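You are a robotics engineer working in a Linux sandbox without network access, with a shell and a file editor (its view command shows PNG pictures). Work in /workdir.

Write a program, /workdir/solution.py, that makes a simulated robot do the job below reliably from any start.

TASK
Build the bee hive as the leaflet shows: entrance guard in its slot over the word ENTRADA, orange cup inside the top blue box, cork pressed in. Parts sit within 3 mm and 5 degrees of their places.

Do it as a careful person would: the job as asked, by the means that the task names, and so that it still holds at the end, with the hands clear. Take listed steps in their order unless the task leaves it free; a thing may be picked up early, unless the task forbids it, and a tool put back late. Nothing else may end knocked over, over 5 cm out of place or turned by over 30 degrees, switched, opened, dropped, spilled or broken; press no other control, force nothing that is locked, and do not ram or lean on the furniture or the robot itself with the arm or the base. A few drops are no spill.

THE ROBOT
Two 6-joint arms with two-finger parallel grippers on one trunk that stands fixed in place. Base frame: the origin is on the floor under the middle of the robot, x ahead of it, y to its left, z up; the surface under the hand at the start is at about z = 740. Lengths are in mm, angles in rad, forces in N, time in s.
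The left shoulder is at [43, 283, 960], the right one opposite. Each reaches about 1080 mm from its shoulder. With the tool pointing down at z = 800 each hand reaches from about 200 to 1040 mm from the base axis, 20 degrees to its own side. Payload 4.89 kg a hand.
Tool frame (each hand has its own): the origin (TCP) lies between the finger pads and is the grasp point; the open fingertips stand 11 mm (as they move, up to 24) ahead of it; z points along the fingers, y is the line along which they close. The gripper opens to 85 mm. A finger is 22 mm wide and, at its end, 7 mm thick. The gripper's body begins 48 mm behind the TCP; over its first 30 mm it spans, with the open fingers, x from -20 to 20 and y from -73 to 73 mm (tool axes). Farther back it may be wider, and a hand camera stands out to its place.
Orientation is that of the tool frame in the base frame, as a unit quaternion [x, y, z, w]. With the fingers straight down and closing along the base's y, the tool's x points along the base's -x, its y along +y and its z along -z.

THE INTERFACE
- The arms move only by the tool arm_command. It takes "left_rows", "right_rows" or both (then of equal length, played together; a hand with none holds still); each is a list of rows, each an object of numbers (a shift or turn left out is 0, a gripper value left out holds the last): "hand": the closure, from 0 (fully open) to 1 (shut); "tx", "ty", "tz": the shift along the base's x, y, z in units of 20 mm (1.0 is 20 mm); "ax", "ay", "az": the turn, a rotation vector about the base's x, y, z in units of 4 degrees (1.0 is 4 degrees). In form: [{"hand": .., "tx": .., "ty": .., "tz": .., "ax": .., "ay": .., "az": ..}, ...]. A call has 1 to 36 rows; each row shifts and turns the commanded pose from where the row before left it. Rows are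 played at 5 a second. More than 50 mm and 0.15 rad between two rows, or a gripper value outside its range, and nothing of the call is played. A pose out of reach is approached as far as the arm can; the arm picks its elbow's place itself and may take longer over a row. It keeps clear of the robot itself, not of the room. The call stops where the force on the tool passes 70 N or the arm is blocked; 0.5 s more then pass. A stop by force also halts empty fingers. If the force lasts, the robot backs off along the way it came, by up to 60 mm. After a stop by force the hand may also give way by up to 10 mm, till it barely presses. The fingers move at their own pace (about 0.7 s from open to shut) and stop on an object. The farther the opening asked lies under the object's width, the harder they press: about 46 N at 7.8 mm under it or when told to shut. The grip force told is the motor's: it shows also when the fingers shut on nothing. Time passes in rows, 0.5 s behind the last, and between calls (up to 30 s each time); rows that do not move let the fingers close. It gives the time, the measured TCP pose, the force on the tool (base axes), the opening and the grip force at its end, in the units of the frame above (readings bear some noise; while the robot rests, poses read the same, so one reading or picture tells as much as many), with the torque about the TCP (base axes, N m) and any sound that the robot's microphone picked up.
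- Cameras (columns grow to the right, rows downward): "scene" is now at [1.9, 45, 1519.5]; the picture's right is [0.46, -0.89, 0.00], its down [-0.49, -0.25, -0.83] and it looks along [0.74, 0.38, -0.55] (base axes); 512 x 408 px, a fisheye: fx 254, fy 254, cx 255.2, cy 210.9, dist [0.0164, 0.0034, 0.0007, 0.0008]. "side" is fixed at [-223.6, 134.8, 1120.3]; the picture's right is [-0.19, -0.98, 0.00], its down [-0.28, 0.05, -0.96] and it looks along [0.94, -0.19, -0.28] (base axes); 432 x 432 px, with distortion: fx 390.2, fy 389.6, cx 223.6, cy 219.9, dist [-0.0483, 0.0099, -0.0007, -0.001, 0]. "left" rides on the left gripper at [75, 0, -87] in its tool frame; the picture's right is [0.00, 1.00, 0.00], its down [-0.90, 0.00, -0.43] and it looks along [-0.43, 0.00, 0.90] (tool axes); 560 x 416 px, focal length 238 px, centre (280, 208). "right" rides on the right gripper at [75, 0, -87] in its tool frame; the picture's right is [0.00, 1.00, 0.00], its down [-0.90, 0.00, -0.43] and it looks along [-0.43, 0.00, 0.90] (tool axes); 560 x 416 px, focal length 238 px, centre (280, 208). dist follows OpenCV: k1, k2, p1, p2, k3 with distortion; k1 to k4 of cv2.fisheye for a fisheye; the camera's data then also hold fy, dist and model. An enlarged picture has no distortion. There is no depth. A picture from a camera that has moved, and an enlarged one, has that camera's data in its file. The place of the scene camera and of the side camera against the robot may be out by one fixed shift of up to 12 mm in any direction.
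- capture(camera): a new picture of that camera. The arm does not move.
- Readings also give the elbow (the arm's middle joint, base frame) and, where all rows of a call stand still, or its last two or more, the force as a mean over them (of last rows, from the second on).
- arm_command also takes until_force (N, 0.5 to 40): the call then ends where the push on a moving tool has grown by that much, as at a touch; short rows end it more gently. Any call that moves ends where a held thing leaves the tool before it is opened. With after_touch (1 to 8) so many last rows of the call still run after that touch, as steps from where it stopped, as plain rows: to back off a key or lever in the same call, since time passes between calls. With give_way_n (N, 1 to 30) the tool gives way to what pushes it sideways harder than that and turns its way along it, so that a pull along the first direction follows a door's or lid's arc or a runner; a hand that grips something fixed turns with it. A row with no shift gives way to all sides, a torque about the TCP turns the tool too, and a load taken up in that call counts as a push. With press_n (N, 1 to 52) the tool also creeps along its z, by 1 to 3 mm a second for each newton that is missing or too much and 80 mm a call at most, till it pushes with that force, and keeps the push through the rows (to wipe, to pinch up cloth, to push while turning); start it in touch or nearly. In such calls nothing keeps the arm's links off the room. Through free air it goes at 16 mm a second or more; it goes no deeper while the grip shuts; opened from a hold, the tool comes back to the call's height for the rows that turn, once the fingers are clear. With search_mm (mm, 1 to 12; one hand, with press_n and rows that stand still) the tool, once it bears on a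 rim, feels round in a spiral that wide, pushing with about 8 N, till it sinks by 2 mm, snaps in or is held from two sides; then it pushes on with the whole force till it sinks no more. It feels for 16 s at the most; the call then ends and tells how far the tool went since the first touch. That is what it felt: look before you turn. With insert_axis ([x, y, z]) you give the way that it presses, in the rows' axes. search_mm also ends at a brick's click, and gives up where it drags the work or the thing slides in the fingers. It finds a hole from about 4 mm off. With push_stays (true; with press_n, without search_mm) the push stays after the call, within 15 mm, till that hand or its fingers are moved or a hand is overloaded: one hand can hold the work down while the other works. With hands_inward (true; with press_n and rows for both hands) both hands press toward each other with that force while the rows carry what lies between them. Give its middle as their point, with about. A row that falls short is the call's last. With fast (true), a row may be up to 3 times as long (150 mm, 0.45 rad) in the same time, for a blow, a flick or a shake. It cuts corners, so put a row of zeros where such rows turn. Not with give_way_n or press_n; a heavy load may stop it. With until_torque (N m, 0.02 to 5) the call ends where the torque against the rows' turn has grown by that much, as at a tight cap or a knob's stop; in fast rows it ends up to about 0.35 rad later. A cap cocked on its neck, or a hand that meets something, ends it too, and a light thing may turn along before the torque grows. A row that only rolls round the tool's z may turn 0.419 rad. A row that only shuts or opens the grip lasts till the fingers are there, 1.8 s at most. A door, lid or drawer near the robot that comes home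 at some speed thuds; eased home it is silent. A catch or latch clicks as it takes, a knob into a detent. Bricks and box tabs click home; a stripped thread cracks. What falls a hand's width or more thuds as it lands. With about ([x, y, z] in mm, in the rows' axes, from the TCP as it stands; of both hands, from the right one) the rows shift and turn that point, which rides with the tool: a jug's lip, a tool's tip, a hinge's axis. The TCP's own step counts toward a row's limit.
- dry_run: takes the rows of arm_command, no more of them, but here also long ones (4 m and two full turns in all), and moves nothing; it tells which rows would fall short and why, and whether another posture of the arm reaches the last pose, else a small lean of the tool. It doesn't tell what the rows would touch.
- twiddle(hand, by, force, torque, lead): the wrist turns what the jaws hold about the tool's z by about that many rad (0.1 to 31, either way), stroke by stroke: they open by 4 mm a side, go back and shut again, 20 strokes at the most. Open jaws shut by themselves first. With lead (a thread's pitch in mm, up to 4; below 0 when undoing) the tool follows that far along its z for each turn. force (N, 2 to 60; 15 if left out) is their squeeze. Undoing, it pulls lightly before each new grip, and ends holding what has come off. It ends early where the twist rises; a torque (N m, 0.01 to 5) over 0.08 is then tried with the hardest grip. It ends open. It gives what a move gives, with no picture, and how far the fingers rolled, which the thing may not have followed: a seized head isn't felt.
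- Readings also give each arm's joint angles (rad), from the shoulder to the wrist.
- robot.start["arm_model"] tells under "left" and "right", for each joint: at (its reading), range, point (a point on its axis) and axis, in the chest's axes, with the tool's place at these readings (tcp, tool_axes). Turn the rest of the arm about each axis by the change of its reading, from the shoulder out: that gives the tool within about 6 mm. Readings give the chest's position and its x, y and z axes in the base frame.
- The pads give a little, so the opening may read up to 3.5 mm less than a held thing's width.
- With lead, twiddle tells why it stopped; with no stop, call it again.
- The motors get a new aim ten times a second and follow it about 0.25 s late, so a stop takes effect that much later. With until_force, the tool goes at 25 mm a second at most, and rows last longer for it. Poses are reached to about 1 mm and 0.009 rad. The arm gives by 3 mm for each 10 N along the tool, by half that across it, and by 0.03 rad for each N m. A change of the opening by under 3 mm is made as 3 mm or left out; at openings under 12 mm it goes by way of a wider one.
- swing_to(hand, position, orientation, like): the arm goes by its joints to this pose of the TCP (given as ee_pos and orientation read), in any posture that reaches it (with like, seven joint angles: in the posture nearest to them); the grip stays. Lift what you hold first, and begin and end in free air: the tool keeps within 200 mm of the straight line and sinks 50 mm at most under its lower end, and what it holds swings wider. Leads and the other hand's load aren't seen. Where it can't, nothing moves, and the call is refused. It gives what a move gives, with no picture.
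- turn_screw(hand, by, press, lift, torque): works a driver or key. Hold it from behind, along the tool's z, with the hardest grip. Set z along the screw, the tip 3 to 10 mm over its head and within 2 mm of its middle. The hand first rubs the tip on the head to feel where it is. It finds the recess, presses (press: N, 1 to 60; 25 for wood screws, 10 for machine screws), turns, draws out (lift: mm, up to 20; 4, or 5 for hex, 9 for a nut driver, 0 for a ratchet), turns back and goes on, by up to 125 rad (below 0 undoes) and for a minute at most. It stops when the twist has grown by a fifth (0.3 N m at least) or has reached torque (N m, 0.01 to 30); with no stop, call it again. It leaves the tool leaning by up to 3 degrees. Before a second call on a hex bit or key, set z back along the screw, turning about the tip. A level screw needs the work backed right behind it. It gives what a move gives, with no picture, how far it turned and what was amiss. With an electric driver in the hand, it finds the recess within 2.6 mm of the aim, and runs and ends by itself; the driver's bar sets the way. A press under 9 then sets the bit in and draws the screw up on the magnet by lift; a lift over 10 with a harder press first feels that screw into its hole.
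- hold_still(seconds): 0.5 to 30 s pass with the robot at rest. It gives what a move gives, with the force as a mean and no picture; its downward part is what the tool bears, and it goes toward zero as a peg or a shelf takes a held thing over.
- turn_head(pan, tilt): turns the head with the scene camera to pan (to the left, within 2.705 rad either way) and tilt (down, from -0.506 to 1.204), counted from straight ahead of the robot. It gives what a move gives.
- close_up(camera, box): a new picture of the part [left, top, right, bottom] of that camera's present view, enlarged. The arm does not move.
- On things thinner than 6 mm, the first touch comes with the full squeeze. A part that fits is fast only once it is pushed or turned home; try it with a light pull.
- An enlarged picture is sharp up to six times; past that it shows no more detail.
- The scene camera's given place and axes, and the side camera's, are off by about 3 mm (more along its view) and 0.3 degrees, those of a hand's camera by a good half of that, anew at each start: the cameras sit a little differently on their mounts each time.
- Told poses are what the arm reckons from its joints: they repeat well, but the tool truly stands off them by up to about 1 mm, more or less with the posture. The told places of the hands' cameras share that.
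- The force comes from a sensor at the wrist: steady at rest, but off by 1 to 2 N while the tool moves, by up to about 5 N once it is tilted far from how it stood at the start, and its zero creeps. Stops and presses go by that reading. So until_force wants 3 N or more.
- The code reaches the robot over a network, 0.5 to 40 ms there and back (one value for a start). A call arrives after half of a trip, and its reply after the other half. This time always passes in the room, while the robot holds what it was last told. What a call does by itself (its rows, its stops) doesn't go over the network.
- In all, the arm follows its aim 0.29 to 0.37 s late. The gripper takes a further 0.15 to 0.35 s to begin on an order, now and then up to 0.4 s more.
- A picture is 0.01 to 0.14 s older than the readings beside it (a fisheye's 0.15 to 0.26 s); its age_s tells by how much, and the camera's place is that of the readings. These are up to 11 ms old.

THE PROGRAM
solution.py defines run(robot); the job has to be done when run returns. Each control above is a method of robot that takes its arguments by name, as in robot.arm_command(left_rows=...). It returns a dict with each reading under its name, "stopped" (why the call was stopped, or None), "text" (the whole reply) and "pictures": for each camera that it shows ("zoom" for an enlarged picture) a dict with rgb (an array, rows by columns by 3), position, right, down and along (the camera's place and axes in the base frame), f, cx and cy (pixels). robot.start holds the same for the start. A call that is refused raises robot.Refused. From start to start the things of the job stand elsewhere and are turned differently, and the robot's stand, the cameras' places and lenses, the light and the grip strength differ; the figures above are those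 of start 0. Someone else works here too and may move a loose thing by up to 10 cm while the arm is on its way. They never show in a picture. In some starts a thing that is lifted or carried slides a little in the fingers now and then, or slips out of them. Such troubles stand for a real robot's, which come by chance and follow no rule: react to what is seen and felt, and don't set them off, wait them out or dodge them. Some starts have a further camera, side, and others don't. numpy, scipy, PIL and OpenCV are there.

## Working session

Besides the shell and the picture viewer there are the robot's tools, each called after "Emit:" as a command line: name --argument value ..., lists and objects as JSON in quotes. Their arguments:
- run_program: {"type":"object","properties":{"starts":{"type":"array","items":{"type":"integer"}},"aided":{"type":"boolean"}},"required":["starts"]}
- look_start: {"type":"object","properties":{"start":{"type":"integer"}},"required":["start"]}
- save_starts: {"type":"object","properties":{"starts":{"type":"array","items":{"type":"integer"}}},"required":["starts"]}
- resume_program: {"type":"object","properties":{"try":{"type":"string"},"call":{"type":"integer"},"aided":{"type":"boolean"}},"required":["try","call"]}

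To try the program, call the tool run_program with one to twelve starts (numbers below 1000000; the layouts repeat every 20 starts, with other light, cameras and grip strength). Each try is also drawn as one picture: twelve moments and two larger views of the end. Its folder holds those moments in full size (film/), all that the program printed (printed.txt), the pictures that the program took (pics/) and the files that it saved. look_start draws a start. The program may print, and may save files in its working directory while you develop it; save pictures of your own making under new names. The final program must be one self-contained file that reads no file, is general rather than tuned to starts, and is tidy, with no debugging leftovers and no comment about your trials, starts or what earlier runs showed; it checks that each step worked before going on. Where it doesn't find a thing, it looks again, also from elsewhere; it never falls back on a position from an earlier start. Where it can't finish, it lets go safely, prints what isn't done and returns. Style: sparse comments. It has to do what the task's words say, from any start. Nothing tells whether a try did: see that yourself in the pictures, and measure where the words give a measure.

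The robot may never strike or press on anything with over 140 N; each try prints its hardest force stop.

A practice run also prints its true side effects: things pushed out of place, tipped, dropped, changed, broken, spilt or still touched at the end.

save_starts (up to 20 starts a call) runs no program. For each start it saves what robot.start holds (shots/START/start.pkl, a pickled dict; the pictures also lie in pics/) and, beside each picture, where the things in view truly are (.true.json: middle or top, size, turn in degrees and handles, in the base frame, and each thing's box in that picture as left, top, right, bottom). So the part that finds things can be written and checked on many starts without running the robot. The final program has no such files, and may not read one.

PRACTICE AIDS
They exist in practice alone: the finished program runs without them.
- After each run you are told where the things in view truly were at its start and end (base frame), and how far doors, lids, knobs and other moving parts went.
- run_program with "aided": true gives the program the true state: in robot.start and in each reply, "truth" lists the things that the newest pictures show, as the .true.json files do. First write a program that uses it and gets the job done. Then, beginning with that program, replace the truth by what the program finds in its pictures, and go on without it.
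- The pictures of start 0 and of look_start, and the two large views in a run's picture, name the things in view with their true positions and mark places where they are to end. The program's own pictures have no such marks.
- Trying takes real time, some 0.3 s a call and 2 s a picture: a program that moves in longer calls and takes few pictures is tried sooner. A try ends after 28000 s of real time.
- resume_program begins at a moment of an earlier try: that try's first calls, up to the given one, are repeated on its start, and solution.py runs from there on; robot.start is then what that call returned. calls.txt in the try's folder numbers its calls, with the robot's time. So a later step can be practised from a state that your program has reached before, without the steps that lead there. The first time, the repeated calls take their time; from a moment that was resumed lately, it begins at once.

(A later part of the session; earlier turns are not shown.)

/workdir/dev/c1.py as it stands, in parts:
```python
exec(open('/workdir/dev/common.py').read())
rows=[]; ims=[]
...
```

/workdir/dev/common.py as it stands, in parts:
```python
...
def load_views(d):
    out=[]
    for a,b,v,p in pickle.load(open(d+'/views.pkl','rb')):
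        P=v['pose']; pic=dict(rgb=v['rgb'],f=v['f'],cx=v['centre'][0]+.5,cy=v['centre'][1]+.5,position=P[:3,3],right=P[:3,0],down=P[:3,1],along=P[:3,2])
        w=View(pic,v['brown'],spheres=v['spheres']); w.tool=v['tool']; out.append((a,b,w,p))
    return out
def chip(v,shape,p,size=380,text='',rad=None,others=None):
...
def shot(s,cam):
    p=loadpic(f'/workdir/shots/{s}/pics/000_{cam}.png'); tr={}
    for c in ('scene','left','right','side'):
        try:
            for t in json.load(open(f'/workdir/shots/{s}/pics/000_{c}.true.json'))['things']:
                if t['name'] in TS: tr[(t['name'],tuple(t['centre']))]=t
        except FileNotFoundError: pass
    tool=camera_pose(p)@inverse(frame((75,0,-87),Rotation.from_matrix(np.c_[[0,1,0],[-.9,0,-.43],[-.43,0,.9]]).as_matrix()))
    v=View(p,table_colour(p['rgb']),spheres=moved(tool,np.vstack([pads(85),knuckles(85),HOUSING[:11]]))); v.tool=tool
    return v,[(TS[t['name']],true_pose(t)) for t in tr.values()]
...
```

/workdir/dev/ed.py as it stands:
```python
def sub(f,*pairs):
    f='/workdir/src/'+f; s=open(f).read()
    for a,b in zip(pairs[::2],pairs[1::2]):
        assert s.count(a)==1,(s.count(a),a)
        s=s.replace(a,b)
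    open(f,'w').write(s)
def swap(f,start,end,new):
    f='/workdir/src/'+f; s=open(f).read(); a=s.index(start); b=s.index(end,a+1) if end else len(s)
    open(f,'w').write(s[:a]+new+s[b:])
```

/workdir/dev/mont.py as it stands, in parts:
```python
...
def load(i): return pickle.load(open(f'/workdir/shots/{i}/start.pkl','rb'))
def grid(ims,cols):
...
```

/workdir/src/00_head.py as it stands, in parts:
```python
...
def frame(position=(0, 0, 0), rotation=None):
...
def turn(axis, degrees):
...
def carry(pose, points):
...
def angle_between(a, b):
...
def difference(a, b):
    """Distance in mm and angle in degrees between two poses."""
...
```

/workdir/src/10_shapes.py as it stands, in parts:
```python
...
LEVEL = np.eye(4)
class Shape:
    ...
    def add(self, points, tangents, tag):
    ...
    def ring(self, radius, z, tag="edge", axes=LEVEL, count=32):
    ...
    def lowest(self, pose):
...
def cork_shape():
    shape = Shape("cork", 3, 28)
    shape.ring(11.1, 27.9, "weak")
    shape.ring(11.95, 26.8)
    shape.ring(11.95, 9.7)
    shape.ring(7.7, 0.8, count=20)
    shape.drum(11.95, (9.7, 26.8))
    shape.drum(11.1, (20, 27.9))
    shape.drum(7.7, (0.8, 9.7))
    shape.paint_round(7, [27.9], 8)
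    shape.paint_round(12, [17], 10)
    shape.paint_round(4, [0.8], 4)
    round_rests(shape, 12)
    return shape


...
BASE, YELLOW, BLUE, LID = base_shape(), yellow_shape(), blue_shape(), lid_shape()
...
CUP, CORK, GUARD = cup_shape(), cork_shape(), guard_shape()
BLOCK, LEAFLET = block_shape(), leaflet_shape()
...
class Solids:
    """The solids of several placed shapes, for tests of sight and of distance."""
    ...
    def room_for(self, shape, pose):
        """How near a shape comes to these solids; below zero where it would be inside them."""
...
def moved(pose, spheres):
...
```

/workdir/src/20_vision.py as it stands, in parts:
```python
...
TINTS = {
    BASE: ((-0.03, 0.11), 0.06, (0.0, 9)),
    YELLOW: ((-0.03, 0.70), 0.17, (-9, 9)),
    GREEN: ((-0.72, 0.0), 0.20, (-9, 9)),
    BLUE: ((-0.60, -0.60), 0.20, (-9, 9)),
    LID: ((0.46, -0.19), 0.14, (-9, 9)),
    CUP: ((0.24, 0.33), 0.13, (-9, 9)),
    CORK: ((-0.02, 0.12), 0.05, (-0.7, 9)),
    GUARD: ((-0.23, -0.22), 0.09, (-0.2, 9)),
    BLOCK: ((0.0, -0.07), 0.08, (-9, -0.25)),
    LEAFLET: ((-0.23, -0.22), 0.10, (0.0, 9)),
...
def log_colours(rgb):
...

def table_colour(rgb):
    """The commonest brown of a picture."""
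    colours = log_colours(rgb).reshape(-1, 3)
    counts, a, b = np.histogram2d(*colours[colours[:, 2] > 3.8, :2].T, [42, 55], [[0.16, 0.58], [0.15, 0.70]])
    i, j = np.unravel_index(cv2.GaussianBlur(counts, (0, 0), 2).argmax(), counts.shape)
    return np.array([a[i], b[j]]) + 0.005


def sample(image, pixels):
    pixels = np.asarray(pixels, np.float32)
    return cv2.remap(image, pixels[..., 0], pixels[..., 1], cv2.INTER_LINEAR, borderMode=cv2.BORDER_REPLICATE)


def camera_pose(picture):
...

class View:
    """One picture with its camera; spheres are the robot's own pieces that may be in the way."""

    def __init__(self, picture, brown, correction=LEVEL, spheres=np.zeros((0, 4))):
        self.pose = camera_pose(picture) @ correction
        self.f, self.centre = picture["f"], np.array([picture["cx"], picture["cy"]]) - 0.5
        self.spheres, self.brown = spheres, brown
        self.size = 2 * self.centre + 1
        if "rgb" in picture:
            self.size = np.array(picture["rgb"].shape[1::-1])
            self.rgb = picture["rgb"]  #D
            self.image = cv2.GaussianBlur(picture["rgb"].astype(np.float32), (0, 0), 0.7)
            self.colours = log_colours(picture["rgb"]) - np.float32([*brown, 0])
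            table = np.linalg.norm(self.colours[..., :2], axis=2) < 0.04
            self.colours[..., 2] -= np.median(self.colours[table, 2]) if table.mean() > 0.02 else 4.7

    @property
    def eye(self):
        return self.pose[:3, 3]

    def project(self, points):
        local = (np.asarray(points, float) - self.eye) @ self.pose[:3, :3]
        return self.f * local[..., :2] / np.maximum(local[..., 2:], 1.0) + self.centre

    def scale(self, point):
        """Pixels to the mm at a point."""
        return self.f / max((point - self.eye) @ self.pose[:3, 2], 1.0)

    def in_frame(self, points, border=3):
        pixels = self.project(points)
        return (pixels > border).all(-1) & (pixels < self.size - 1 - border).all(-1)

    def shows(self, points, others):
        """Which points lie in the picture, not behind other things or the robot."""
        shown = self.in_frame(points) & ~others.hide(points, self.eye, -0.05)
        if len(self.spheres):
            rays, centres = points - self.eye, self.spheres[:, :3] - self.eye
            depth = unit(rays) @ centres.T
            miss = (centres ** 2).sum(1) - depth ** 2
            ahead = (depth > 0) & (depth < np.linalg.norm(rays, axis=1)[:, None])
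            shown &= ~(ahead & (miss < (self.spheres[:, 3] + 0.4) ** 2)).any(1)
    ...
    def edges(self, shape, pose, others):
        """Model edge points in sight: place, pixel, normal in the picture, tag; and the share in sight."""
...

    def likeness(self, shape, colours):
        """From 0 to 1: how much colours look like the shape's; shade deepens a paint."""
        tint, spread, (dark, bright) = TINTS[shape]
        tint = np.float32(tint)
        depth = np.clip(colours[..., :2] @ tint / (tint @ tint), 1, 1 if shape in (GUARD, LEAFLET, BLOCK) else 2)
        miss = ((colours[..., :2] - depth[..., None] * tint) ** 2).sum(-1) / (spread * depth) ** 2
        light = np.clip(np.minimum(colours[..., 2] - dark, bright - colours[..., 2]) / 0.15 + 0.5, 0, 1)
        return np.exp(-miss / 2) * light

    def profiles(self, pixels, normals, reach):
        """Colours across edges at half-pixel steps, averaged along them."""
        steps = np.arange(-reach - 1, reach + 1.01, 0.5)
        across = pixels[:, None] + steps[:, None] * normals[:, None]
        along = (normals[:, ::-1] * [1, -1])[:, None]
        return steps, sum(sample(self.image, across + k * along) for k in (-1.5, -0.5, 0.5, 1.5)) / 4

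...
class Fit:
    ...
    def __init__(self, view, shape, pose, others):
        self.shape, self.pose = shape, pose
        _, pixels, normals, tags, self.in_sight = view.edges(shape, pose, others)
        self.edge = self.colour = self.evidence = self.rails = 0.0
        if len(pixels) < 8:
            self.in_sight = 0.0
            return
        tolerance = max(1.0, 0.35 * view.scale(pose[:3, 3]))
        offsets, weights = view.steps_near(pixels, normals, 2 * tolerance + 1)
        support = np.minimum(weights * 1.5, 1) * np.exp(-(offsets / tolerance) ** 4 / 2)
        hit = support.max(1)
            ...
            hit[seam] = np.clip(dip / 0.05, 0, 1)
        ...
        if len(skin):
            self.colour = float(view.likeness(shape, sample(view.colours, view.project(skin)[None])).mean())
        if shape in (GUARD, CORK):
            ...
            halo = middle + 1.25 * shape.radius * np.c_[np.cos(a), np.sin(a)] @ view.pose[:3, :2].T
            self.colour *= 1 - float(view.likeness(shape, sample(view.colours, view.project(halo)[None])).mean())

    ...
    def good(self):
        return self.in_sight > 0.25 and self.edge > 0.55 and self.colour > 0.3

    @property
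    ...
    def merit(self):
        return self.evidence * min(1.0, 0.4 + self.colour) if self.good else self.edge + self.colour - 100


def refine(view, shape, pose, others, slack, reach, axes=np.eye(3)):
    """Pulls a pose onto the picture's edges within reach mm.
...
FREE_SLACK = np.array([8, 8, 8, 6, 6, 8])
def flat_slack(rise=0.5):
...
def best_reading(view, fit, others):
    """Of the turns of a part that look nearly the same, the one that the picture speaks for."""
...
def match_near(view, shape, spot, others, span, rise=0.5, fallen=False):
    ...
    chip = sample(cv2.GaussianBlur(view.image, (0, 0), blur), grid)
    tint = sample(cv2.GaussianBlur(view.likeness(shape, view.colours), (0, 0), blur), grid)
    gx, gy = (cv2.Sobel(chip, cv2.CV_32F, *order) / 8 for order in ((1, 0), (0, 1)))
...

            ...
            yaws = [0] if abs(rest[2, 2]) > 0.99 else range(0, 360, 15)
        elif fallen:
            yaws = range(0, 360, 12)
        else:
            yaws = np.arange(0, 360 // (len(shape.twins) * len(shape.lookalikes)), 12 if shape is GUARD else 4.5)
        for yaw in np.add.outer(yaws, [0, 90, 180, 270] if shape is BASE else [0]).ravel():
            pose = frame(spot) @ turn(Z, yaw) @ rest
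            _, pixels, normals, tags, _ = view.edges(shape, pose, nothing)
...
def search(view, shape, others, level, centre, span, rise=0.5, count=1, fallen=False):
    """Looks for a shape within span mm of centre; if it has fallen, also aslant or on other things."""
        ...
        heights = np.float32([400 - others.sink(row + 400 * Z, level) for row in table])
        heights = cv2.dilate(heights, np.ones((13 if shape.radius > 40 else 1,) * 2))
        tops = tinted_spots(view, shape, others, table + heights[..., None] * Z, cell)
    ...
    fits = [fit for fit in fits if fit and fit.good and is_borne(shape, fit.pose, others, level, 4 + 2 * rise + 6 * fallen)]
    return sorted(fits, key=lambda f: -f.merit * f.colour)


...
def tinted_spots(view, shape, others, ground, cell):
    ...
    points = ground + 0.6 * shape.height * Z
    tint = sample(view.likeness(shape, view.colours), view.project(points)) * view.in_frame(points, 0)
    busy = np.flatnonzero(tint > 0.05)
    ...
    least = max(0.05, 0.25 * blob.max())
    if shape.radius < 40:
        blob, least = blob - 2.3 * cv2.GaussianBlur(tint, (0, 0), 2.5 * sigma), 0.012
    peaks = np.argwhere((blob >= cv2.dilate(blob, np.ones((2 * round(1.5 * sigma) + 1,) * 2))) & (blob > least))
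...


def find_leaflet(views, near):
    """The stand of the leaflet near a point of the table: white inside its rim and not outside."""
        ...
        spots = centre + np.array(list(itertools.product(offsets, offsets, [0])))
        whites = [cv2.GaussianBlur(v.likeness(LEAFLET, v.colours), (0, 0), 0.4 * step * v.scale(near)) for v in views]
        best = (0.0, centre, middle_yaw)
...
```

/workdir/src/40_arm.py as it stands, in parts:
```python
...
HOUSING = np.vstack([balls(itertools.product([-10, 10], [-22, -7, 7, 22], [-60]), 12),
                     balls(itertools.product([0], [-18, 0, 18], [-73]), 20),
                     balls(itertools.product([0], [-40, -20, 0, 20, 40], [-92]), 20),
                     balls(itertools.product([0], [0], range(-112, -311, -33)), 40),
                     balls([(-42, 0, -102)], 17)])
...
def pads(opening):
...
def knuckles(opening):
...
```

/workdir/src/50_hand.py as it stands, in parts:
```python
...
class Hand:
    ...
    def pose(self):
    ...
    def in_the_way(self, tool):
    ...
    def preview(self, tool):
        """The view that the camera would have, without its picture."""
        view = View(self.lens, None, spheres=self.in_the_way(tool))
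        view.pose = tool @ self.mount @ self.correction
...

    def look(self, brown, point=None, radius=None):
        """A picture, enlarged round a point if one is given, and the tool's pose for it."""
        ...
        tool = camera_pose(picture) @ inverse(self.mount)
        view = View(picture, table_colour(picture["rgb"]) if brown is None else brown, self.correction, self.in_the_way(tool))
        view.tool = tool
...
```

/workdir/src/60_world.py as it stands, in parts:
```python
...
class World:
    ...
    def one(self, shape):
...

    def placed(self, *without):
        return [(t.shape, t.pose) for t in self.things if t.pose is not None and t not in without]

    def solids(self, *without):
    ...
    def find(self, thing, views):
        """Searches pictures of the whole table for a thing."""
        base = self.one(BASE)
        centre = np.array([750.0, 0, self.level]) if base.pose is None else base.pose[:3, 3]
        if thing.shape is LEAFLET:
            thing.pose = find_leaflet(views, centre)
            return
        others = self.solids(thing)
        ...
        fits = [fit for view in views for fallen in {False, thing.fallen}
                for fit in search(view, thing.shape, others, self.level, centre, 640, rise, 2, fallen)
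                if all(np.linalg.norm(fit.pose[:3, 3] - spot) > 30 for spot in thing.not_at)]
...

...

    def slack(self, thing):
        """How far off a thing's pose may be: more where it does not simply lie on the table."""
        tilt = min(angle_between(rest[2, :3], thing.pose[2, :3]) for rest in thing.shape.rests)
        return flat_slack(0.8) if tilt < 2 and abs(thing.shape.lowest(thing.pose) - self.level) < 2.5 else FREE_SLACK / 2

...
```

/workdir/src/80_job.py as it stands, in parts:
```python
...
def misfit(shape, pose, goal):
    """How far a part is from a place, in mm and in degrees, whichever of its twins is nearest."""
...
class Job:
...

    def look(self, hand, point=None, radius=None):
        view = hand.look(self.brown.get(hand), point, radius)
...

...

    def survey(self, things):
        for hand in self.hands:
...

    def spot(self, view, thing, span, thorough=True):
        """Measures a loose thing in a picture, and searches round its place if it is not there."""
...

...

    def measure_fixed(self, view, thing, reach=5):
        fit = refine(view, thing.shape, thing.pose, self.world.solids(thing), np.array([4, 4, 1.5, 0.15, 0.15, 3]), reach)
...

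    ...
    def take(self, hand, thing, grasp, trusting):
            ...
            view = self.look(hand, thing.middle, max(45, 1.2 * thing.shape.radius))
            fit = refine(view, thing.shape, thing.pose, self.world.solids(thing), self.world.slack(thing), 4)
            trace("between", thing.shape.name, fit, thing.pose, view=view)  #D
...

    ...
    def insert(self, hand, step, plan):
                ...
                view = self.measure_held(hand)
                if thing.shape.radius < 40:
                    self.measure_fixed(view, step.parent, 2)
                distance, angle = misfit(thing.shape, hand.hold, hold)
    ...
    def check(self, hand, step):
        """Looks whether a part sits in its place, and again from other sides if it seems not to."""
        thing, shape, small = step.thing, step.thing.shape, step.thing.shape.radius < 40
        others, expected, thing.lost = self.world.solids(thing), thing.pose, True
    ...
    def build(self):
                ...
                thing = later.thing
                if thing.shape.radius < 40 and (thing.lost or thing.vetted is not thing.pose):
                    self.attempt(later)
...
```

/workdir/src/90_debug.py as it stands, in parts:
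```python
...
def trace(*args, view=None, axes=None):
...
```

View /workdir/view/a.png

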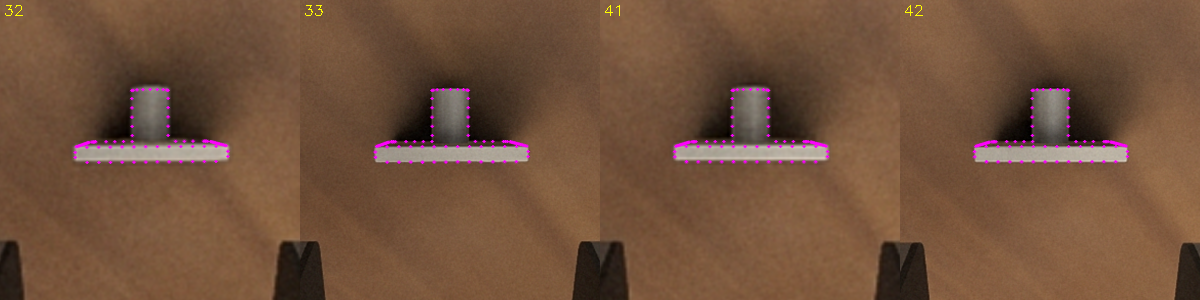

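```bash
cd /workdir && cat > /tmp/e.py <<'E'
exec(open('/workdir/dev/ed.py').read())
swap('20_vision.py','def table_colour','def sample','')
swap('20_vision.py','class View:','    @property\n    def eye','''class View:
    """One picture with its camera; spheres are the robot's own pieces that may be in the way."""

    def __init__(self, picture, correction=LEVEL, spheres=np.zeros((0, 4))):
        self.pose = camera_pose(picture) @ correction
        self.f, self.centre = picture["f"], np.array([picture["cx"], picture["cy"]]) - 0.5
        self.size, self.spheres, self.likenesses = 2 * self.centre + 1, spheres, {}
        if "rgb" in picture:
            self.size = np.array(picture["rgb"].shape[1::-1])
            self.rgb = picture["rgb"]  #D
            self.image = cv2.GaussianBlur(picture["rgb"].astype(np.float32), (0, 0), 0.7)
            self.colours = log_colours(picture["rgb"])
            self.glare = np.clip((self.image[..., :2] - 225) / 25, 0, 1)

    def table_colour(self, middle):
        """The commonest brown round a point of the table."""
        offsets = np.arange(-300, 301, 5.0)
        points = middle + np.dstack([*np.meshgrid(offsets, offsets), np.zeros((len(offsets),) * 2)])
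        colours, glare = (sample(image, self.project(points))[self.in_frame(points)] for image in (self.colours, self.glare))
        weights = (colours[:, 2] > 3.8) * (1.05 - glare[:, 0])
        counts, a, b = np.histogram2d(*colours[:, :2].T, [42, 55], [[0.16, 0.58], [0.15, 0.70]], weights=weights)
        i, j = np.unravel_index(cv2.GaussianBlur(counts, (0, 0), 2).argmax(), counts.shape)
        return np.array([a[i], b[j]]) + 0.005

    def balance(self, brown):
        """Makes all colours relative to the table's."""
        self.brown = brown  #D
        self.colours -= np.float32([*brown, 0])
        table = np.linalg.norm(self.colours[..., :2], axis=2) < 0.04
        self.colours[..., 2] -= np.median(self.colours[table, 2]) if table.mean() > 0.02 else 4.7
        return self

''')
swap('20_vision.py','    def likeness','    def profiles','''    def likeness(self, shape):
        """From 0 to 1: how much each pixel looks like the shape. Shade deepens a paint, glare bleaches it."""
        if shape not in self.likenesses:
            tint, spread, (dark, bright) = TINTS[shape]
            tint, hue, light = np.float32(tint), self.colours[..., :2], self.colours[..., 2]
            depth = np.clip(hue @ tint / (tint @ tint), 1, 1 if shape in (GUARD, LEAFLET, BLOCK) else 2)
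            miss = depth[..., None] * tint - hue
            miss -= np.clip(miss, 0, self.glare * np.float32([0.3, 0.1 + 0.3 * tint[1].clip(0)]))
            lit = np.clip(np.minimum(light - dark, bright - light) / 0.15 + 0.5, 0, 1)
            self.likenesses[shape] = np.exp(-(miss ** 2).sum(2) / (spread * depth) ** 2 / 2) * lit
        return self.likenesses[shape]

    def likeness_at(self, shape, points):
        return float(sample(self.likeness(shape), self.project(points)[None]).mean())

''')
sub('20_vision.py',
'float(view.likeness(shape, sample(view.colours, view.project(skin)[None])).mean())','view.likeness_at(shape, skin)',
'float(view.likeness(shape, sample(view.colours, view.project(halo)[None])).mean())','view.likeness_at(shape, halo)',
'cv2.GaussianBlur(view.likeness(shape, view.colours), (0, 0), blur)','cv2.GaussianBlur(view.likeness(shape), (0, 0), blur)',
'sample(view.likeness(shape, view.colours), view.project(points))','sample(view.likeness(shape), view.project(points))',
'v.likeness(LEAFLET, v.colours)','v.likeness(LEAFLET)')
sub('50_hand.py','View(self.lens, None, spheres','View(self.lens, spheres','def look(self, brown, point','def look(self, point',
'View(picture, table_colour(picture["rgb"]) if brown is None else brown, self.correction, self.in_the_way(tool))','View(picture, self.correction, self.in_the_way(tool))')
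swap('80_job.py','    def look(self, hand','    def survey','''    def balanced(self, camera, view):
        if camera not in self.brown:
            self.brown[camera] = view.table_colour(self.world.centre)
        return view.balance(self.brown[camera])

    def look(self, hand, point=None, radius=None):
        return self.balanced(hand.name, hand.look(point, radius))

    def head_views(self, pans, tilt):
        views = []
        for pan in pans:
            self.readings.update(self.robot.turn_head(pan=pan, tilt=tilt))
            picture = self.robot.close_up(camera="scene", box=[166, 121, 346, 301])["pictures"]["zoom"]
            correction = frame(camera_pose(picture)[:3, :3].T @ self.world.head_error)
            views.append(self.balanced("scene", View(picture, correction)))
        return views

''')
sub('60_world.py','''        base = self.one(BASE)
        centre = np.array([750.0, 0, self.level]) if base.pose is None else base.pose[:3, 3]
        if thing.shape is LEAFLET:
            thing.pose = find_leaflet(views, centre)
''','''        if thing.shape is LEAFLET:
            thing.pose = find_leaflet(views, self.centre)
''','self.level, centre, 640','self.level, self.centre, 640','''    def placed(self, *without):''','''    @property
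    def centre(self):
        """The middle of the work: the base, or the table ahead of the robot till the base is found."""
        base = self.one(BASE)
        return np.array([750.0, 0, self.level]) if base.pose is None else base.pose[:3, 3]

    def placed(self, *without):''')
s=open('/workdir/dev/common.py').read()
s=s.replace("w=View(pic,v['brown'],spheres=v['spheres'])","w=View(pic,spheres=v['spheres']).balance(v['brown'])")
s=s.replace("v=View(p,table_colour(p['rgb']),spheres=moved(tool,np.vstack([pads(85),knuckles(85),HOUSING[:11]]))); v.tool=tool","v=View(p,spheres=moved(tool,np.vstack([pads(85),knuckles(85),HOUSING[:11]]))); v.tool=tool; v.balance(v.table_colour(np.array([780,0,740.])))")
open('/workdir/dev/common.py','w').write(s)
E
python3 /tmp/e.py && python3 dev/c1.py | cut -c1-130 | head -30 | sed -n '1,14p;23,28p'
```

```text
cork 95 colour pct [0.52 0.58 0.68 0.84] edge [0.6  0.8  0.87 0.94] clipped 0.04
guard 70 colour pct [0.29 0.43 0.56 0.88] edge [0.75 0.76 0.8  0.9 ] clipped 0.04
cup 82 colour pct [0.51 0.55 0.62 0.75] edge [0.74 0.77 0.85 0.95] clipped 0.0
lid 85 colour pct [0.76 0.81 0.85 0.95] edge [0.87 0.89 0.94 0.96] clipped 0.0
yellow box 78 colour pct [0.18 0.57 0.91 1.  ] edge [0.89 0.91 0.94 0.96] clipped 0.38
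green box 24 colour pct [0.93 0.94 0.98 1.  ] edge [0.9  0.93 0.96 0.98] clipped 0.0
blue box 217 colour pct [0.92 0.96 0.99 1.  ] edge [0.57 0.93 0.94 0.97] clipped 0.0
parts block 55 colour pct [0.26 0.34 0.59 0.73] edge [0.79 0.82 0.86 0.96] clipped 0.0
('cork', 0, 'left') [-0.1   0.07  0.43] [236. 210. 142.] [0.52 0.91 0.22 0.3 ]
('cork', 121, 'right') [-0.03  0.12  0.23] [219. 167. 107.] [0.57 0.87 0.3  0.3 ]
('cork', 105, 'right') [-0.05  0.1   0.2 ] [182. 134.  89.] [0.58 0.6  0.34 0.3 ]
('cork', 154, 'left') [-0.05  0.09  0.32] [225. 175. 112.] [0.62 0.92 0.3  0.34]
('cork', 137, 'left') [-0.05  0.09  0.2 ] [146. 111.  69.] [0.62 0.9  0.31 0.34]
('cork', 6, 'right') [-0.04  0.12  0.21] [185. 148. 100.] [0.63 0.89 0.26 0.25]
('guard', 114, 'right') [-0.13 -0.11  0.22] [149. 132. 122.] [0.29 0.98 0.24 0.2 ]
('guard', 138, 'left') [-0.14 -0.13  0.3 ] [192. 166. 145.] [0.42 0.91 0.28 0.26]
('guard', 118, 'left') [-0.14 -0.14  0.27] [213. 194. 173.] [0.43 0.84 0.24 0.24]
('guard', 114, 'left') [-0.17 -0.15  0.53] [198. 199. 199.] [0.49 0.98 0.16 0.16]
('guard', 8, 'left') [-0.15 -0.16  0.37] [177. 158. 144.] [0.5  0.91 0.26 0.25]
('guard', 108, 'left') [-0.16 -0.17  0.27] [189. 169. 155.] [0.54 0.77 0.28 0.26]
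```

```bash
cd /workdir && sed -i 's/\[42, 55\], \[\[0.16, 0.58\], \[0.15, 0.70\]\]/[52, 65], [[0.06, 0.58], [0.05, 0.70]]/' src/20_vision.py && python3 dev/c1.py >/dev/null && python3 - <<'E'
import pickle,numpy as np,cv2
rows=pickle.load(open('/workdir/view/rows.pkl','rb'))
B={(r[1],r[2]):r[11:13] for r in rows}
A=np.array(list(B.values())); print(np.percentile(A,[0,2,10,50,90,100],axis=0).round(2).tolist())
print(sorted([(round(v[0],2),round(v[1],2),k) for k,v in B.items()])[:6])
for n in ('guard','cork','yellow box','parts block'): print(n,[(r[1],r[2][0],round(r[9],2)) for r in sorted([r for r in rows if r[0]==n],key=lambda r:r[9])[:5]])
ims=[cv2.imread(f'/workdir/shots/{s}/pics/000_{c}.png') for s,c in ((114,'left'),(114,'right'),(0,'left'))]
cv2.imwrite('/workdir/view/a.png',np.hstack(ims))
E
```

```text
[[0.06, 0.06], [0.06, 0.15], [0.23, 0.21], [0.28, 0.3], [0.32, 0.35], [0.36, 0.39]]
[(np.float64(0.06), np.float64(0.06), (122, 'right')), (np.float64(0.06), np.float64(0.06), (130, 'left')), (np.float64(0.06), np.float64(0.1), (106, 'right')), (np.float64(0.06), np.float64(0.18), (3, 'left')), (np.float64(0.06), np.float64(0.2), (144, 'right')), (np.float64(0.12), np.float64(0.15), (104, 'right'))]
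guard [(122, 'r', 0.0), (130, 'l', 0.0), (3, 'l', 0.09), (114, 'r', 0.29), (138, 'l', 0.42)]
cork [(130, 'l', 0.03), (3, 'l', 0.07), (104, 'r', 0.1), (144, 'r', 0.12), (0, 'l', 0.52)]
yellow box [(0, 'l', 0.18), (155, 'l', 0.5), (130, 'l', 0.6), (118, 'l', 0.62), (3, 'l', 0.68)]
parts block [(130, 'l', 0.0), (120, 'l', 0.26), (140, 'l', 0.34), (0, 'l', 0.4), (159, 'l', 0.54)]
```

View /workdir/view/a.png

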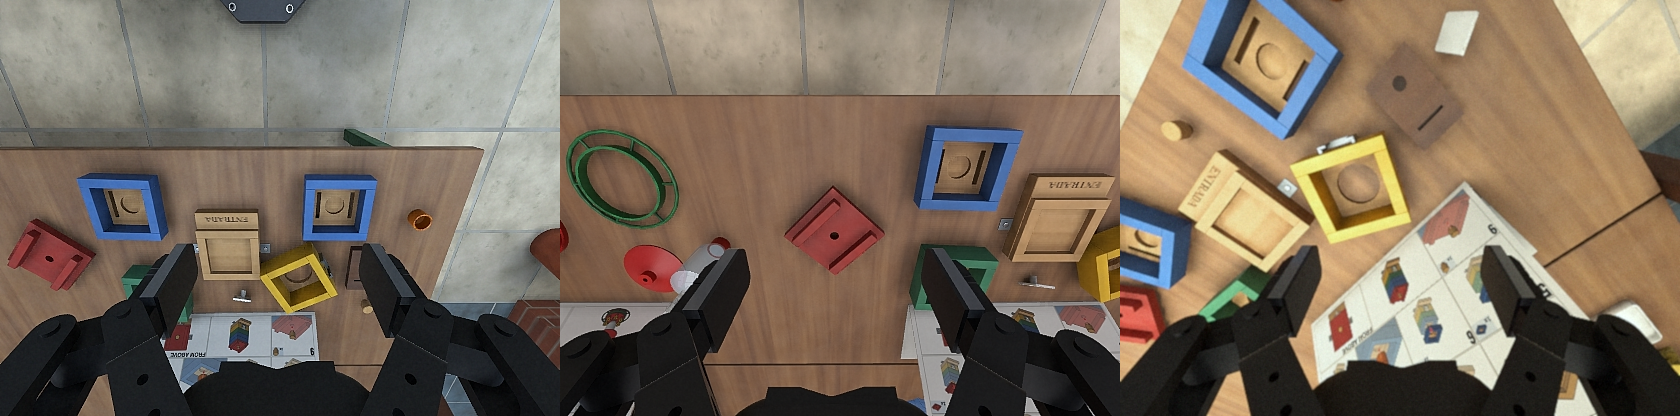

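```bash
cd /workdir && cat > /tmp/e.py <<'E'
exec(open('/workdir/dev/ed.py').read())
sub('20_vision.py','weights = (colours[:, 2] > 3.8) * (1.05 - glare[:, 0])','weights = (colours[:, 2] > 3.8) * (1.05 - glare[:, 0]) * colours[:, 0] * colours[:, 1]',
'GUARD: ((-0.23, -0.22), 0.09,','GUARD: ((-0.22, -0.21), 0.10,','CORK: ((-0.02, 0.12), 0.05,','CORK: ((-0.03, 0.115), 0.05,')
E
python3 /tmp/e.py; python3 dev/c1.py >/dev/null && python3 - <<'E'
import pickle,numpy as np,cv2
rows=pickle.load(open('/workdir/view/rows.pkl','rb'))
B={(r[1],r[2]):r[11:13] for r in rows}
A=np.array(list(B.values())); print(np.percentile(A,[0,2,10,50,90,100],axis=0).round(2).tolist())
for n in ('guard','cork','yellow box','parts block'): print(n,[(r[1],r[2][0],round(r[9],2)) for r in sorted([r for r in rows if r[0]==n],key=lambda r:r[9])[:5]])
E
ls runs/*/views.pkl | wc -l; ls runs/*/views.pkl | tr '\n' ' ' | sed 's/runs.//g; s/.views.pkl//g'
```

```text
[[0.18, 0.15], [0.2, 0.2], [0.24, 0.25], [0.29, 0.3], [0.34, 0.36], [0.36, 0.39]]
guard [(114, 'r', 0.47), (138, 'l', 0.56), (8, 'l', 0.6), (2, 'l', 0.62), (114, 'l', 0.63)]
cork [(0, 'l', 0.48), (105, 'r', 0.6), (121, 'r', 0.63), (137, 'l', 0.66), (6, 'r', 0.68)]
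yellow box [(0, 'l', 0.16), (118, 'l', 0.46), (155, 'l', 0.47), (18, 'l', 0.65), (103, 'l', 0.73)]
parts block [(120, 'l', 0.26), (140, 'l', 0.34), (0, 'l', 0.39), (18, 'l', 0.51), (159, 'l', 0.53)]
13
012_start43 013_start40 013_start42 013_start43 013_start45 013_start46 013_start47 014_start45 014_start47 014_start48 014_start49 014_start50 014_start51 
```

```bash
cd /workdir && python3 - <<'E'
import pickle,numpy as np,cv2
rows=pickle.load(open('/workdir/view/rows.pkl','rb'))
for n in ('yellow box','parts block'):
  for r in sorted([r for r in rows if r[0]==n],key=lambda r:r[9])[:4]: print(r[:3],np.round(r[3:6],2),np.round(r[6:9]),np.round(r[9:],2))
E
```

```text
('yellow box', 0, 'left') [-0.21  0.25  0.54] [239. 236. 132.] [0.16 0.91 0.22 0.31]
('yellow box', 118, 'left') [-0.14  0.47  0.43] [251. 221.  99.] [0.46 0.96 0.26 0.3 ]
('yellow box', 155, 'left') [-0.21  0.43  0.45] [254. 229. 102.] [0.47 0.96 0.32 0.34]
('yellow box', 18, 'left') [-0.12  0.54  0.48] [248. 215.  90.] [0.65 0.98 0.26 0.28]
('parts block', 120, 'left') [-0.03 -0.14 -0.24] [127. 100.  85.] [0.26 0.89 0.26 0.3 ]
('parts block', 140, 'left') [-0.01 -0.12 -0.23] [124.  87.  64.] [0.34 0.85 0.34 0.38]
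('parts block', 0, 'left') [-0.   -0.1  -0.25] [131. 104.  84.] [0.39 0.84 0.22 0.31]
('parts block', 18, 'left') [ 0.02 -0.09 -0.26] [134. 100.  80.] [0.51 0.97 0.26 0.28]
```

```bash
cd /workdir && cat > /tmp/e.py <<'E'
exec(open('/workdir/dev/ed.py').read())
sub('20_vision.py','(self.image[..., :2] - 225) / 25','(self.image[..., :2] - 212) / 28','BLOCK: ((0.0, -0.07), 0.08, (-9, -0.25))','BLOCK: ((0.01, -0.07), 0.08, (-9, -0.17))')
E
python3 /tmp/e.py; python3 dev/c1.py | head -8 | cut -c1-120; python3 dev/slips.py 01 2>&1 | head -40 | cut -c1-200; cat dev/slips.py
```

```text
cork 95 colour pct [0.5  0.63 0.71 0.87] edge [0.6  0.8  0.87 0.94] clipped 0.04
guard 70 colour pct [0.47 0.58 0.67 0.89] edge [0.75 0.76 0.8  0.9 ] clipped 0.04
cup 82 colour pct [0.51 0.54 0.59 0.74] edge [0.74 0.77 0.85 0.95] clipped 0.0
lid 85 colour pct [0.8  0.83 0.87 0.95] edge [0.87 0.89 0.94 0.96] clipped 0.0
yellow box 78 colour pct [0.5  0.79 0.95 1.  ] edge [0.89 0.91 0.94 0.96] clipped 0.38
green box 24 colour pct [0.93 0.94 0.99 1.  ] edge [0.9  0.93 0.96 0.98] clipped 0.0
blue box 217 colour pct [0.96 0.97 0.99 1.  ] edge [0.57 0.93 0.94 0.97] clipped 0.0
parts block 55 colour pct [0.53 0.65 0.77 0.86] edge [0.79 0.82 0.86 0.96] clipped 0.0
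010_start24
    grip
    30.5
    c41 STOP left  row 9 : the force on the tool changed by as much as was asked[-0.9, -0.2, 0.5]
    c61 STOP left  row 12 : the force on the tool changed by as much as was asked[-1.2, -0.5, 2.3]
011_start24
    grip
    30.0
    c41 STOP left  row 9 : the force on the tool changed by as much as was asked[-0.5, 0.0, 1.3]
    c65 STOP right  row 12 : the force on the tool changed by as much as was asked[0.5, -0.7, -0.1]
    c105 green box d[-0.1, 0.2, 9.9] w[-0.2, 0.0, -0.1]
    c109 STOP right  row 13 : the force on the tool changed by as much as was asked[-0.6, -0.4, 1.1]
    c131 STOP right  row 12 : the force on the tool changed by as much as was asked[-0.4, -0.3, 0.4]
    c151 blue box d[0.4, 0.1, 12.4] w[-0.0, -0.9, -0.1]
    c155 STOP right  row 12 : the force on the tool changed by as much as was asked[-2.2, -0.4, 1.2]
    c195 STOP right  row 5 : the held thing left the tool[-0.1, -0.9, 0.4]
012_start40
    grip
    70.6
    c61 guard d[-0.6, -0.2, -3.4] w[-2.5, -10.4, -1.2]
    c63 guard d[0.6, 0.2, 3.4] w[2.3, 10.1, 0.6]
    c65 guard d[-1.9, 0.4, 0.6] w[-1.2, -5.1, -0.1]
    c67 guard d[2.4, -0.3, -0.1] w[1.3, 8.7, 0.2]
012_start41
    grip
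    34.1
    c168 STOP right  row 15 : the held thing left the tool[-0.3, 0.7, 1.0] [800.3, -160.7, 968.9] 335.40
    c171 cup d[3.7, 0.1, -3.4] w[-0.0, -5.6, -0.0]
012_start42 grip 61.7
012_start43
    grip
    50.1
    c268 STOP left  row 5 : it sank and bears again, or is held from two sides[-0.8, 1.1, 3.7] [833.4, 61.0, 975.2] 512.60
    c294 cork d[-1.5, 0.3, 5.3] w[-1.6, -36.5, -0.1]
    c299 STOP left  row 5 : it sank and bears again, or is held from two sides[-1.0, 1.2, 3.6] [819.0, 64.3, 945.0] 575.10
013_start40
    grip
    71.0
    c106 green box d[0.3, 0.1, 3.3] w[-0.3, 0.6, -0.2]
    c201 STOP right  row 5 : the held thing left the tool[0.4, -0.3, 0.0] [784.4, -185.7, 855.8] 413.50
import sys,glob,re,numpy as np
for d in sorted(glob.glob('/workdir/runs/'+sys.argv[1]+'*')):
    out=[]
    for l in open(d+'/trace.txt'):
        m=re.search(r'^(c\d+) .* held (.*?) \[\[.* d(\[.*?\]) w(\[.*?\])',l)
        if m and (np.linalg.norm(eval(m[3]))>2.5 or np.linalg.norm(eval(m[4]))>4): out.append(f'{m[1]} {m[2]} d{m[3]} w{m[4]}')
        if 'STOP' in l: out.append(l.split()[0]+' '+re.sub(r'stopped in|; the comm.*?(?=\[)|\(.*? hand\)','',l[l.index('STOP'):].strip()))
    g=[float(l.split()[4]) for l in open(d+'/trace.txt') if ' grip ' in l]
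    print(d.split('/')[-1],'grip',max(g,default=0),*out,sep='\n    ' if out else ' ')
```

```bash
cd /workdir && cat > /tmp/e.py <<'E'
exec(open('/workdir/dev/ed.py').read())
sub('10_shapes.py','''    shape.ring(11.95, 9.7)
    shape.ring(7.7, 0.8, count=20)''','''    shape.ring(11.95, 9.7, "weak")
    shape.ring(7.7, 0.8, "weak", count=20)''',
'''    @property
    def radius(self):
        return float(np.linalg.norm(self.points - self.middle, axis=1).max())
''','''    @property
    def radius(self):
        return float(np.linalg.norm(self.points - self.middle, axis=1).max())

    @property
    def small(self):
        return self.radius < 40
''')
sub('20_vision.py','''        self.shape, self.pose = shape, pose
''','''        self.shape, self.pose, self.expected, self.favour = shape, pose, False, 1.0
''','''        return self.in_sight > 0.25 and self.edge > 0.55 and self.colour > 0.3
''','''        return self.in_sight > 0.25 and self.edge > 0.55 and (self.colour > 0.3 or self.expected and self.crisp)
''','''        return self.evidence * min(1.0, 0.4 + self.colour) if self.good else self.edge + self.colour - 100
''','''        if not self.good:
            return self.edge + self.colour - 100
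        return (self.evidence + 5) * (1.15 if self.expected else self.favour * min(1.0, 0.4 + self.colour))
''','    if shape.radius < 40:\n        blob, least','    if shape.small:\n        blob, least','(13 if shape.radius > 40 else 1,)','(1 if shape.small else 13,)',
'''    return sorted(fits, key=lambda f: -f.merit * f.colour)
''','''    if fallen:
        fits = [fit for fit in fits if not shape.small or others.room_for(shape, fit.pose) < 6]
        for fit in fits:
            fit.favour = 0.85
    return sorted(fits, key=lambda f: -f.merit * f.colour)
''')
swap('80_job.py','    def spot(self','    def measure_fixed','''    def sightings(self, view, thing, span, guess=None):
        """Fits of a loose thing in a picture, round its place or round a guess, the best first."""
        shape, others, level = thing.shape, self.world.solids(thing), self.world.level
        fits = [best_reading(view, refine(view, shape, pose, others, self.world.slack(shape, pose), reach), others)
                for pose, reach in ([(thing.pose, 12)] if guess is None else [(thing.pose, 4), (guess, 4)])]
        distance, angle = misfit(shape, fits[0].pose, thing.pose)
        fits[0].expected = not thing.lost and distance < 3 and angle < 8
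        if not fits[0].certain or (shape is GUARD and guess is not None):
            middle = carry(thing.pose if guess is None else guess, shape.middle)
            fits += search(view, shape, others, level, middle, span)
            if thing.fallen and not any(fit.certain for fit in fits):
                fits += search(view, shape, others, level, middle, span, fallen=True)
        fits.sort(key=lambda f: -f.merit)
        trace("spot", shape.name, fits[0], thing.pose, view=view)  #D
        return fits

    def accept(self, view, thing, fit):
        thing.front_seen = fit.rails > 5 or (thing.front_seen and difference(thing.pose, fit.pose)[1] < 30)
        slack = self.world.slack(thing.shape, fit.pose)
        thing.pose = refine(view, thing.shape, fit.pose, self.world.solids(thing), slack, 2).pose

    def examine(self, hand, thing, span):
        """Finds a thing in a wide picture; a small one is then told for certain in an enlarged one."""
        wide, tried = self.look(hand), []
        for fit in self.sightings(wide, thing, span):
            view, middle = wide, carry(fit.pose, thing.shape.middle)
            if thing.shape.small:
                if len(tried) > 2 or not wide.in_frame(middle) or any(np.linalg.norm(middle - spot) < 20 for spot in tried):
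                    continue
                tried.append(middle)
                view = self.look(hand, middle, 65)
                fit = self.sightings(view, thing, 24, fit.pose)[0]
            if fit.sure:
                self.accept(view, thing, fit)
                thing.lost = False
                self.review(wide, thing)
                return True
        thing.lost = True
        return False

    def review(self, view, *without):
        """Keeps up with the other loose things that a picture shows."""
        for thing in self.world.things:
            if thing.placed or thing.shape in (BASE, LEAFLET) or thing in without or thing.pose is None:
                continue
            in_sight = view.edges(thing.shape, thing.pose, self.world.solids(thing))[4]
            if in_sight > 0.8 and view.scale(thing.middle) > 0.65:
                fit = self.sightings(view, thing, 120)[0]
                moved_off = np.linalg.norm(carry(fit.pose, thing.shape.middle) - thing.middle) > 10
                if fit.certain and (moved_off or not thing.shape.small):
                    self.accept(view, thing, fit)
                    thing.lost = thing.shape.small

''')
sub('60_world.py','''    def slack(self, thing):
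        """How far off a thing's pose may be: more where it does not simply lie on the table."""
        tilt = min(angle_between(rest[2, :3], thing.pose[2, :3]) for rest in thing.shape.rests)
        return flat_slack(0.8) if tilt < 2 and abs(thing.shape.lowest(thing.pose) - self.level) < 2.5 else FREE_SLACK / 2''',
'''    def slack(self, shape, pose):
        """How far off a pose may be: more where the thing does not simply lie on the table."""
        tilt = min(angle_between(rest[2, :3], pose[2, :3]) for rest in shape.rests)
        return flat_slack(0.8) if tilt < 2 and abs(shape.lowest(pose) - self.level) < 3.5 else FREE_SLACK / 2''')
sub('80_job.py','self.world.slack(thing), 4)','self.world.slack(thing.shape, thing.pose), 4)',
'if thing.shape.radius < 40:\n                    self.measure_fixed','if thing.shape.small:\n                    self.measure_fixed',
'step.thing.shape, step.thing.shape.radius < 40','step.thing.shape, step.thing.shape.small','if thing.shape.radius < 40 and (','if thing.shape.small and (')
E
python3 /tmp/e.py; grep -n "merit" src/*.py | cut -c1-170
```

```text
src/20_vision.py:203:    def merit(self):
src/20_vision.py:252:    return max(fits, key=lambda f: f.merit + 1.5 * (f is fit))
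src/20_vision.py:310:    return max((best_reading(view, fit, others) for fit in fits), key=lambda f: f.merit, default=None)
src/20_vision.py:330:    return sorted(fits, key=lambda f: -f.merit * f.colour)
src/60_world.py:55:        fit = max(fits, key=lambda f: f.merit * f.colour, default=None)
src/80_job.py:123:        fits.sort(key=lambda f: -f.merit)
src/90_debug.py:13:            out.append(f"[{np.round(a.pose[:3, 3], 1).tolist()} yaw {heading(a.pose[:3, 0]):.1f} tilt {angle_between(a.pose[:3, 2], Z):.1f} e{a.edge:.2
```

```bash
cd /workdir && cat > dev/t6.py <<'E'
# small parts in stored hand views: is the true pose found from a poor guess?
exec(open('/workdir/dev/common.py').read())
rng=np.random.default_rng(0); bad=[]; stat={}
job=Job.__new__(Job)
for d in sorted(glob.glob('runs/'+sys.argv[1]+'*/views.pkl')):
    d=d[:-10]; s=int(d.split('start')[1]); truth=shot(s%20,'left')[1]; seen=set()
    for k,(w,n,v,p) in enumerate(load_views(d)):
        sh={'guard':GUARD,'cork':CORK,'cup':CUP}.get(n)
        if w!='spot' or sh is None or n not in sys.argv[2]: continue
        P=next((P for q,P in truth if q is sh),None)
        if P is None: continue
        key=(n,tuple(np.round(v.eye/15)),round(v.f/50))
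        f=refine(v,sh,P,Solids([]),flat_slack(1.5),4)
        if key in seen or f.edge<0.6 or f.in_sight<0.5 or f.colour<0.15 or misfit(sh,f.pose,P)[0]>4 or v.scale(P[:3,3])<0.65: continue
        seen.add(key)
        job.world=World(); t=job.world.one(sh); t.lost=True
        t.pose=frame(np.r_[carry(P,sh.middle)[:2]+rng.normal(0,5,2),740])@turn(Z,rng.uniform(0,360))@sh.rests[rng.integers(len(sh.rests))]
        close=v.f>300; t0=time.time()
        g=job.sightings(v,t,24 if close else 150,t.pose if close else None)[0]
        e=misfit(sh,g.pose,f.pose); ok=e[0]<3 and e[1]<8 and g.sure
        stat.setdefault((n,close),[]).append((ok,e[0]<12,g.edge,time.time()-t0))
        if not ok and (close or e[0]>12):
            print(d[5:],k+1,n,close,np.round(e,1),f'e{g.edge:.2f} c{g.colour:.2f} m{g.merit:.0f} true e{f.edge:.2f} c{f.colour:.2f} m{f.merit:.0f} s{f.in_sight:.2f}')
            bad+=[chip(v,sh,g.pose,250,f'{d[5:]} {k+1}',rad=45),chip(v,sh,f.pose,250,'true',rad=45)]
for k,r in stat.items(): r=np.array(r); print(k,len(r),'ok',r[:,0].sum(),'near',r[:,1].sum(),'edge',np.percentile(r[:,2],[0,10,50]).round(2),'t',r[:,3].mean().round(1))
if bad: cv2.imwrite('view/a.png',grid(bad[:24],6))
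E
python3 dev/t6.py 01 guard,cork,cup
```

```text
012_start43 26 guard False [ 15.9 128. ] e0.52 c0.00 m-99 true e0.94 c0.70 m30 s1.00
012_start43 28 guard False [14. 57.] e0.35 c0.23 m-99 true e0.96 c0.66 m30 s1.00
013_start42 10 guard False [ 24.4 103.6] e0.50 c0.10 m-99 true e0.73 c0.80 m16 s1.00
014_start45 10 guard True [ 4.5 47.9] e0.15 c0.71 m-99 true e0.99 c0.84 m39 s1.00
014_start45 14 cup True [ 9.3 90. ] e0.22 c0.38 m-99 true e0.99 c0.56 m38 s1.00
014_start45 18 cork True [7.4 0. ] e0.36 c0.71 m-99 true e0.93 c0.96 m27 s1.00
014_start45 21 cork True [11.6 90. ] e0.19 c0.50 m-99 true e0.90 c0.66 m26 s1.00
014_start45 33 guard True [  5.  115.7] e0.13 c0.17 m-100 true e0.91 c0.72 m30 s1.00
014_start45 36 guard True [ 17.  129.4] e0.19 c0.18 m-100 true e0.96 c0.89 m32 s0.64
014_start47 10 guard True [ 14.6 139.2] e0.23 c0.74 m-99 true e0.95 c0.84 m37 s1.00
014_start47 17 cup True [ 7.3 90. ] e0.23 c0.29 m-99 true e0.99 c0.73 m40 s1.00
014_start47 42 guard True [ 8. 90.] e0.26 c0.01 m-100 true e0.97 c0.82 m36 s1.00
014_start47 67 cup True [ 7.5 90. ] e0.25 c0.28 m-99 true e0.99 c0.92 m44 s1.00
014_start47 82 cork True [ 4.2 90. ] e0.22 c0.67 m-99 true e0.89 c0.89 m23 s1.00
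014_start48 10 guard True [  9.3 100.2] e0.13 c0.50 m-99 true e0.93 c0.98 m44 s1.00
014_start48 12 cup True [9.3 0. ] e0.16 c0.12 m-100 true e0.98 c0.58 m38 s1.00
014_start48 17 cork True [  4.1 180. ] e0.21 c0.98 m-99 true e0.87 c0.98 m21 s1.00
014_start48 27 guard False [ 12.7 132. ] e0.33 c0.16 m-100 true e0.93 c0.81 m28 s1.00
014_start48 28 guard True [  4.6 119.4] e0.14 c0.26 m-100 true e0.89 c0.81 m30 s1.00
014_start48 54 cup True [ 6.9 90. ] e0.29 c0.47 m-99 true e0.97 c0.89 m41 s1.00
014_start48 70 cork True [  4.6 180. ] e0.15 c0.81 m-99 true e0.73 c0.87 m13 s1.00
014_start48 72 cork True [ 5.7 90. ] e0.18 c0.70 m-99 true e0.77 c0.87 m16 s1.00
014_start49 10 guard True [ 1.2 88.7] e0.13 c0.66 m-99 true e0.96 c0.77 m40 s1.00
014_start49 16 cup True [1.0e-01 1.8e+02] e0.99 c0.27 m-99 true e0.99 c0.69 m40 s1.00
014_start49 37 guard True [  2.  175.4] e0.05 c0.62 m-99 true e0.96 c0.70 m36 s1.00
014_start49 88 cup True [  0.3 180. ] e0.96 c0.33 m15 true e0.99 c0.87 m43 s1.00
014_start49 102 cork True [ 6.6 90. ] e0.07 c0.61 m-99 true e0.68 c0.97 m10 s1.00
014_start49 125 cork True [  4.8 180. ] e0.12 c0.97 m-99 true e0.77 c0.96 m16 s1.00
014_start49 150 cork True [0.1 0. ] e0.67 c0.96 m9 true e0.67 c0.97 m10 s1.00
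014_start50 10 guard True [ 8.8 90.9] e0.14 c0.75 m-99 true e0.97 c0.93 m43 s1.00
014_start50 13 guard True [  6.7 134.5] e0.09 c0.73 m-99 true e0.94 c0.85 m34 s1.00
014_start50 19 cup True [ 5. 90.] e0.20 c0.29 m-100 true e0.99 c0.77 m39 s1.00
014_start50 82 cup True [ 6. 90.] e0.43 c0.40 m-99 true e0.99 c0.92 m43 s1.00
014_start50 96 cork True [  3.2 180. ] e0.54 c0.92 m-99 true e0.92 c0.93 m25 s1.00
014_start51 10 guard True [ 10.7 139.3] e0.23 c0.49 m-99 true e0.99 c0.98 m45 s1.00
014_start51 14 guard True [ 4.1 77.9] e0.16 c0.83 m-99 true e0.96 c0.93 m36 s1.00
014_start51 19 cup True [1.0e-01 1.8e+02] e0.96 c0.15 m-99 true e0.99 c0.88 m39 s1.00
014_start51 136 cork True [ 5.2 90. ] e0.45 c0.43 m-99 true e0.94 c0.60 m26 s1.00
014_start51 179 cup True [7.7 0. ] e0.28 c0.32 m-99 true e0.98 c0.93 m42 s1.00
('cork', False) 84 ok 84.0 near 84.0 edge [0.72 0.81 0.93] t 0.1
('cup', False) 52 ok 42.0 near 52.0 edge [0.7  0.88 0.95] t 0.1
('guard', False) 43 ok 34.0 near 39.0 edge [0.33 0.57 0.92] t 0.7
('guard', True) 13 ok 0.0 near 11.0 edge [0.05 0.09 0.14] t 0.0
('cup', True) 11 ok 0.0 near 11.0 edge [0.16 0.2  0.28] t 0.0
('cork', True) 21 ok 10.0 near 21.0 edge [0.07 0.15 0.67] t 0.0
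```

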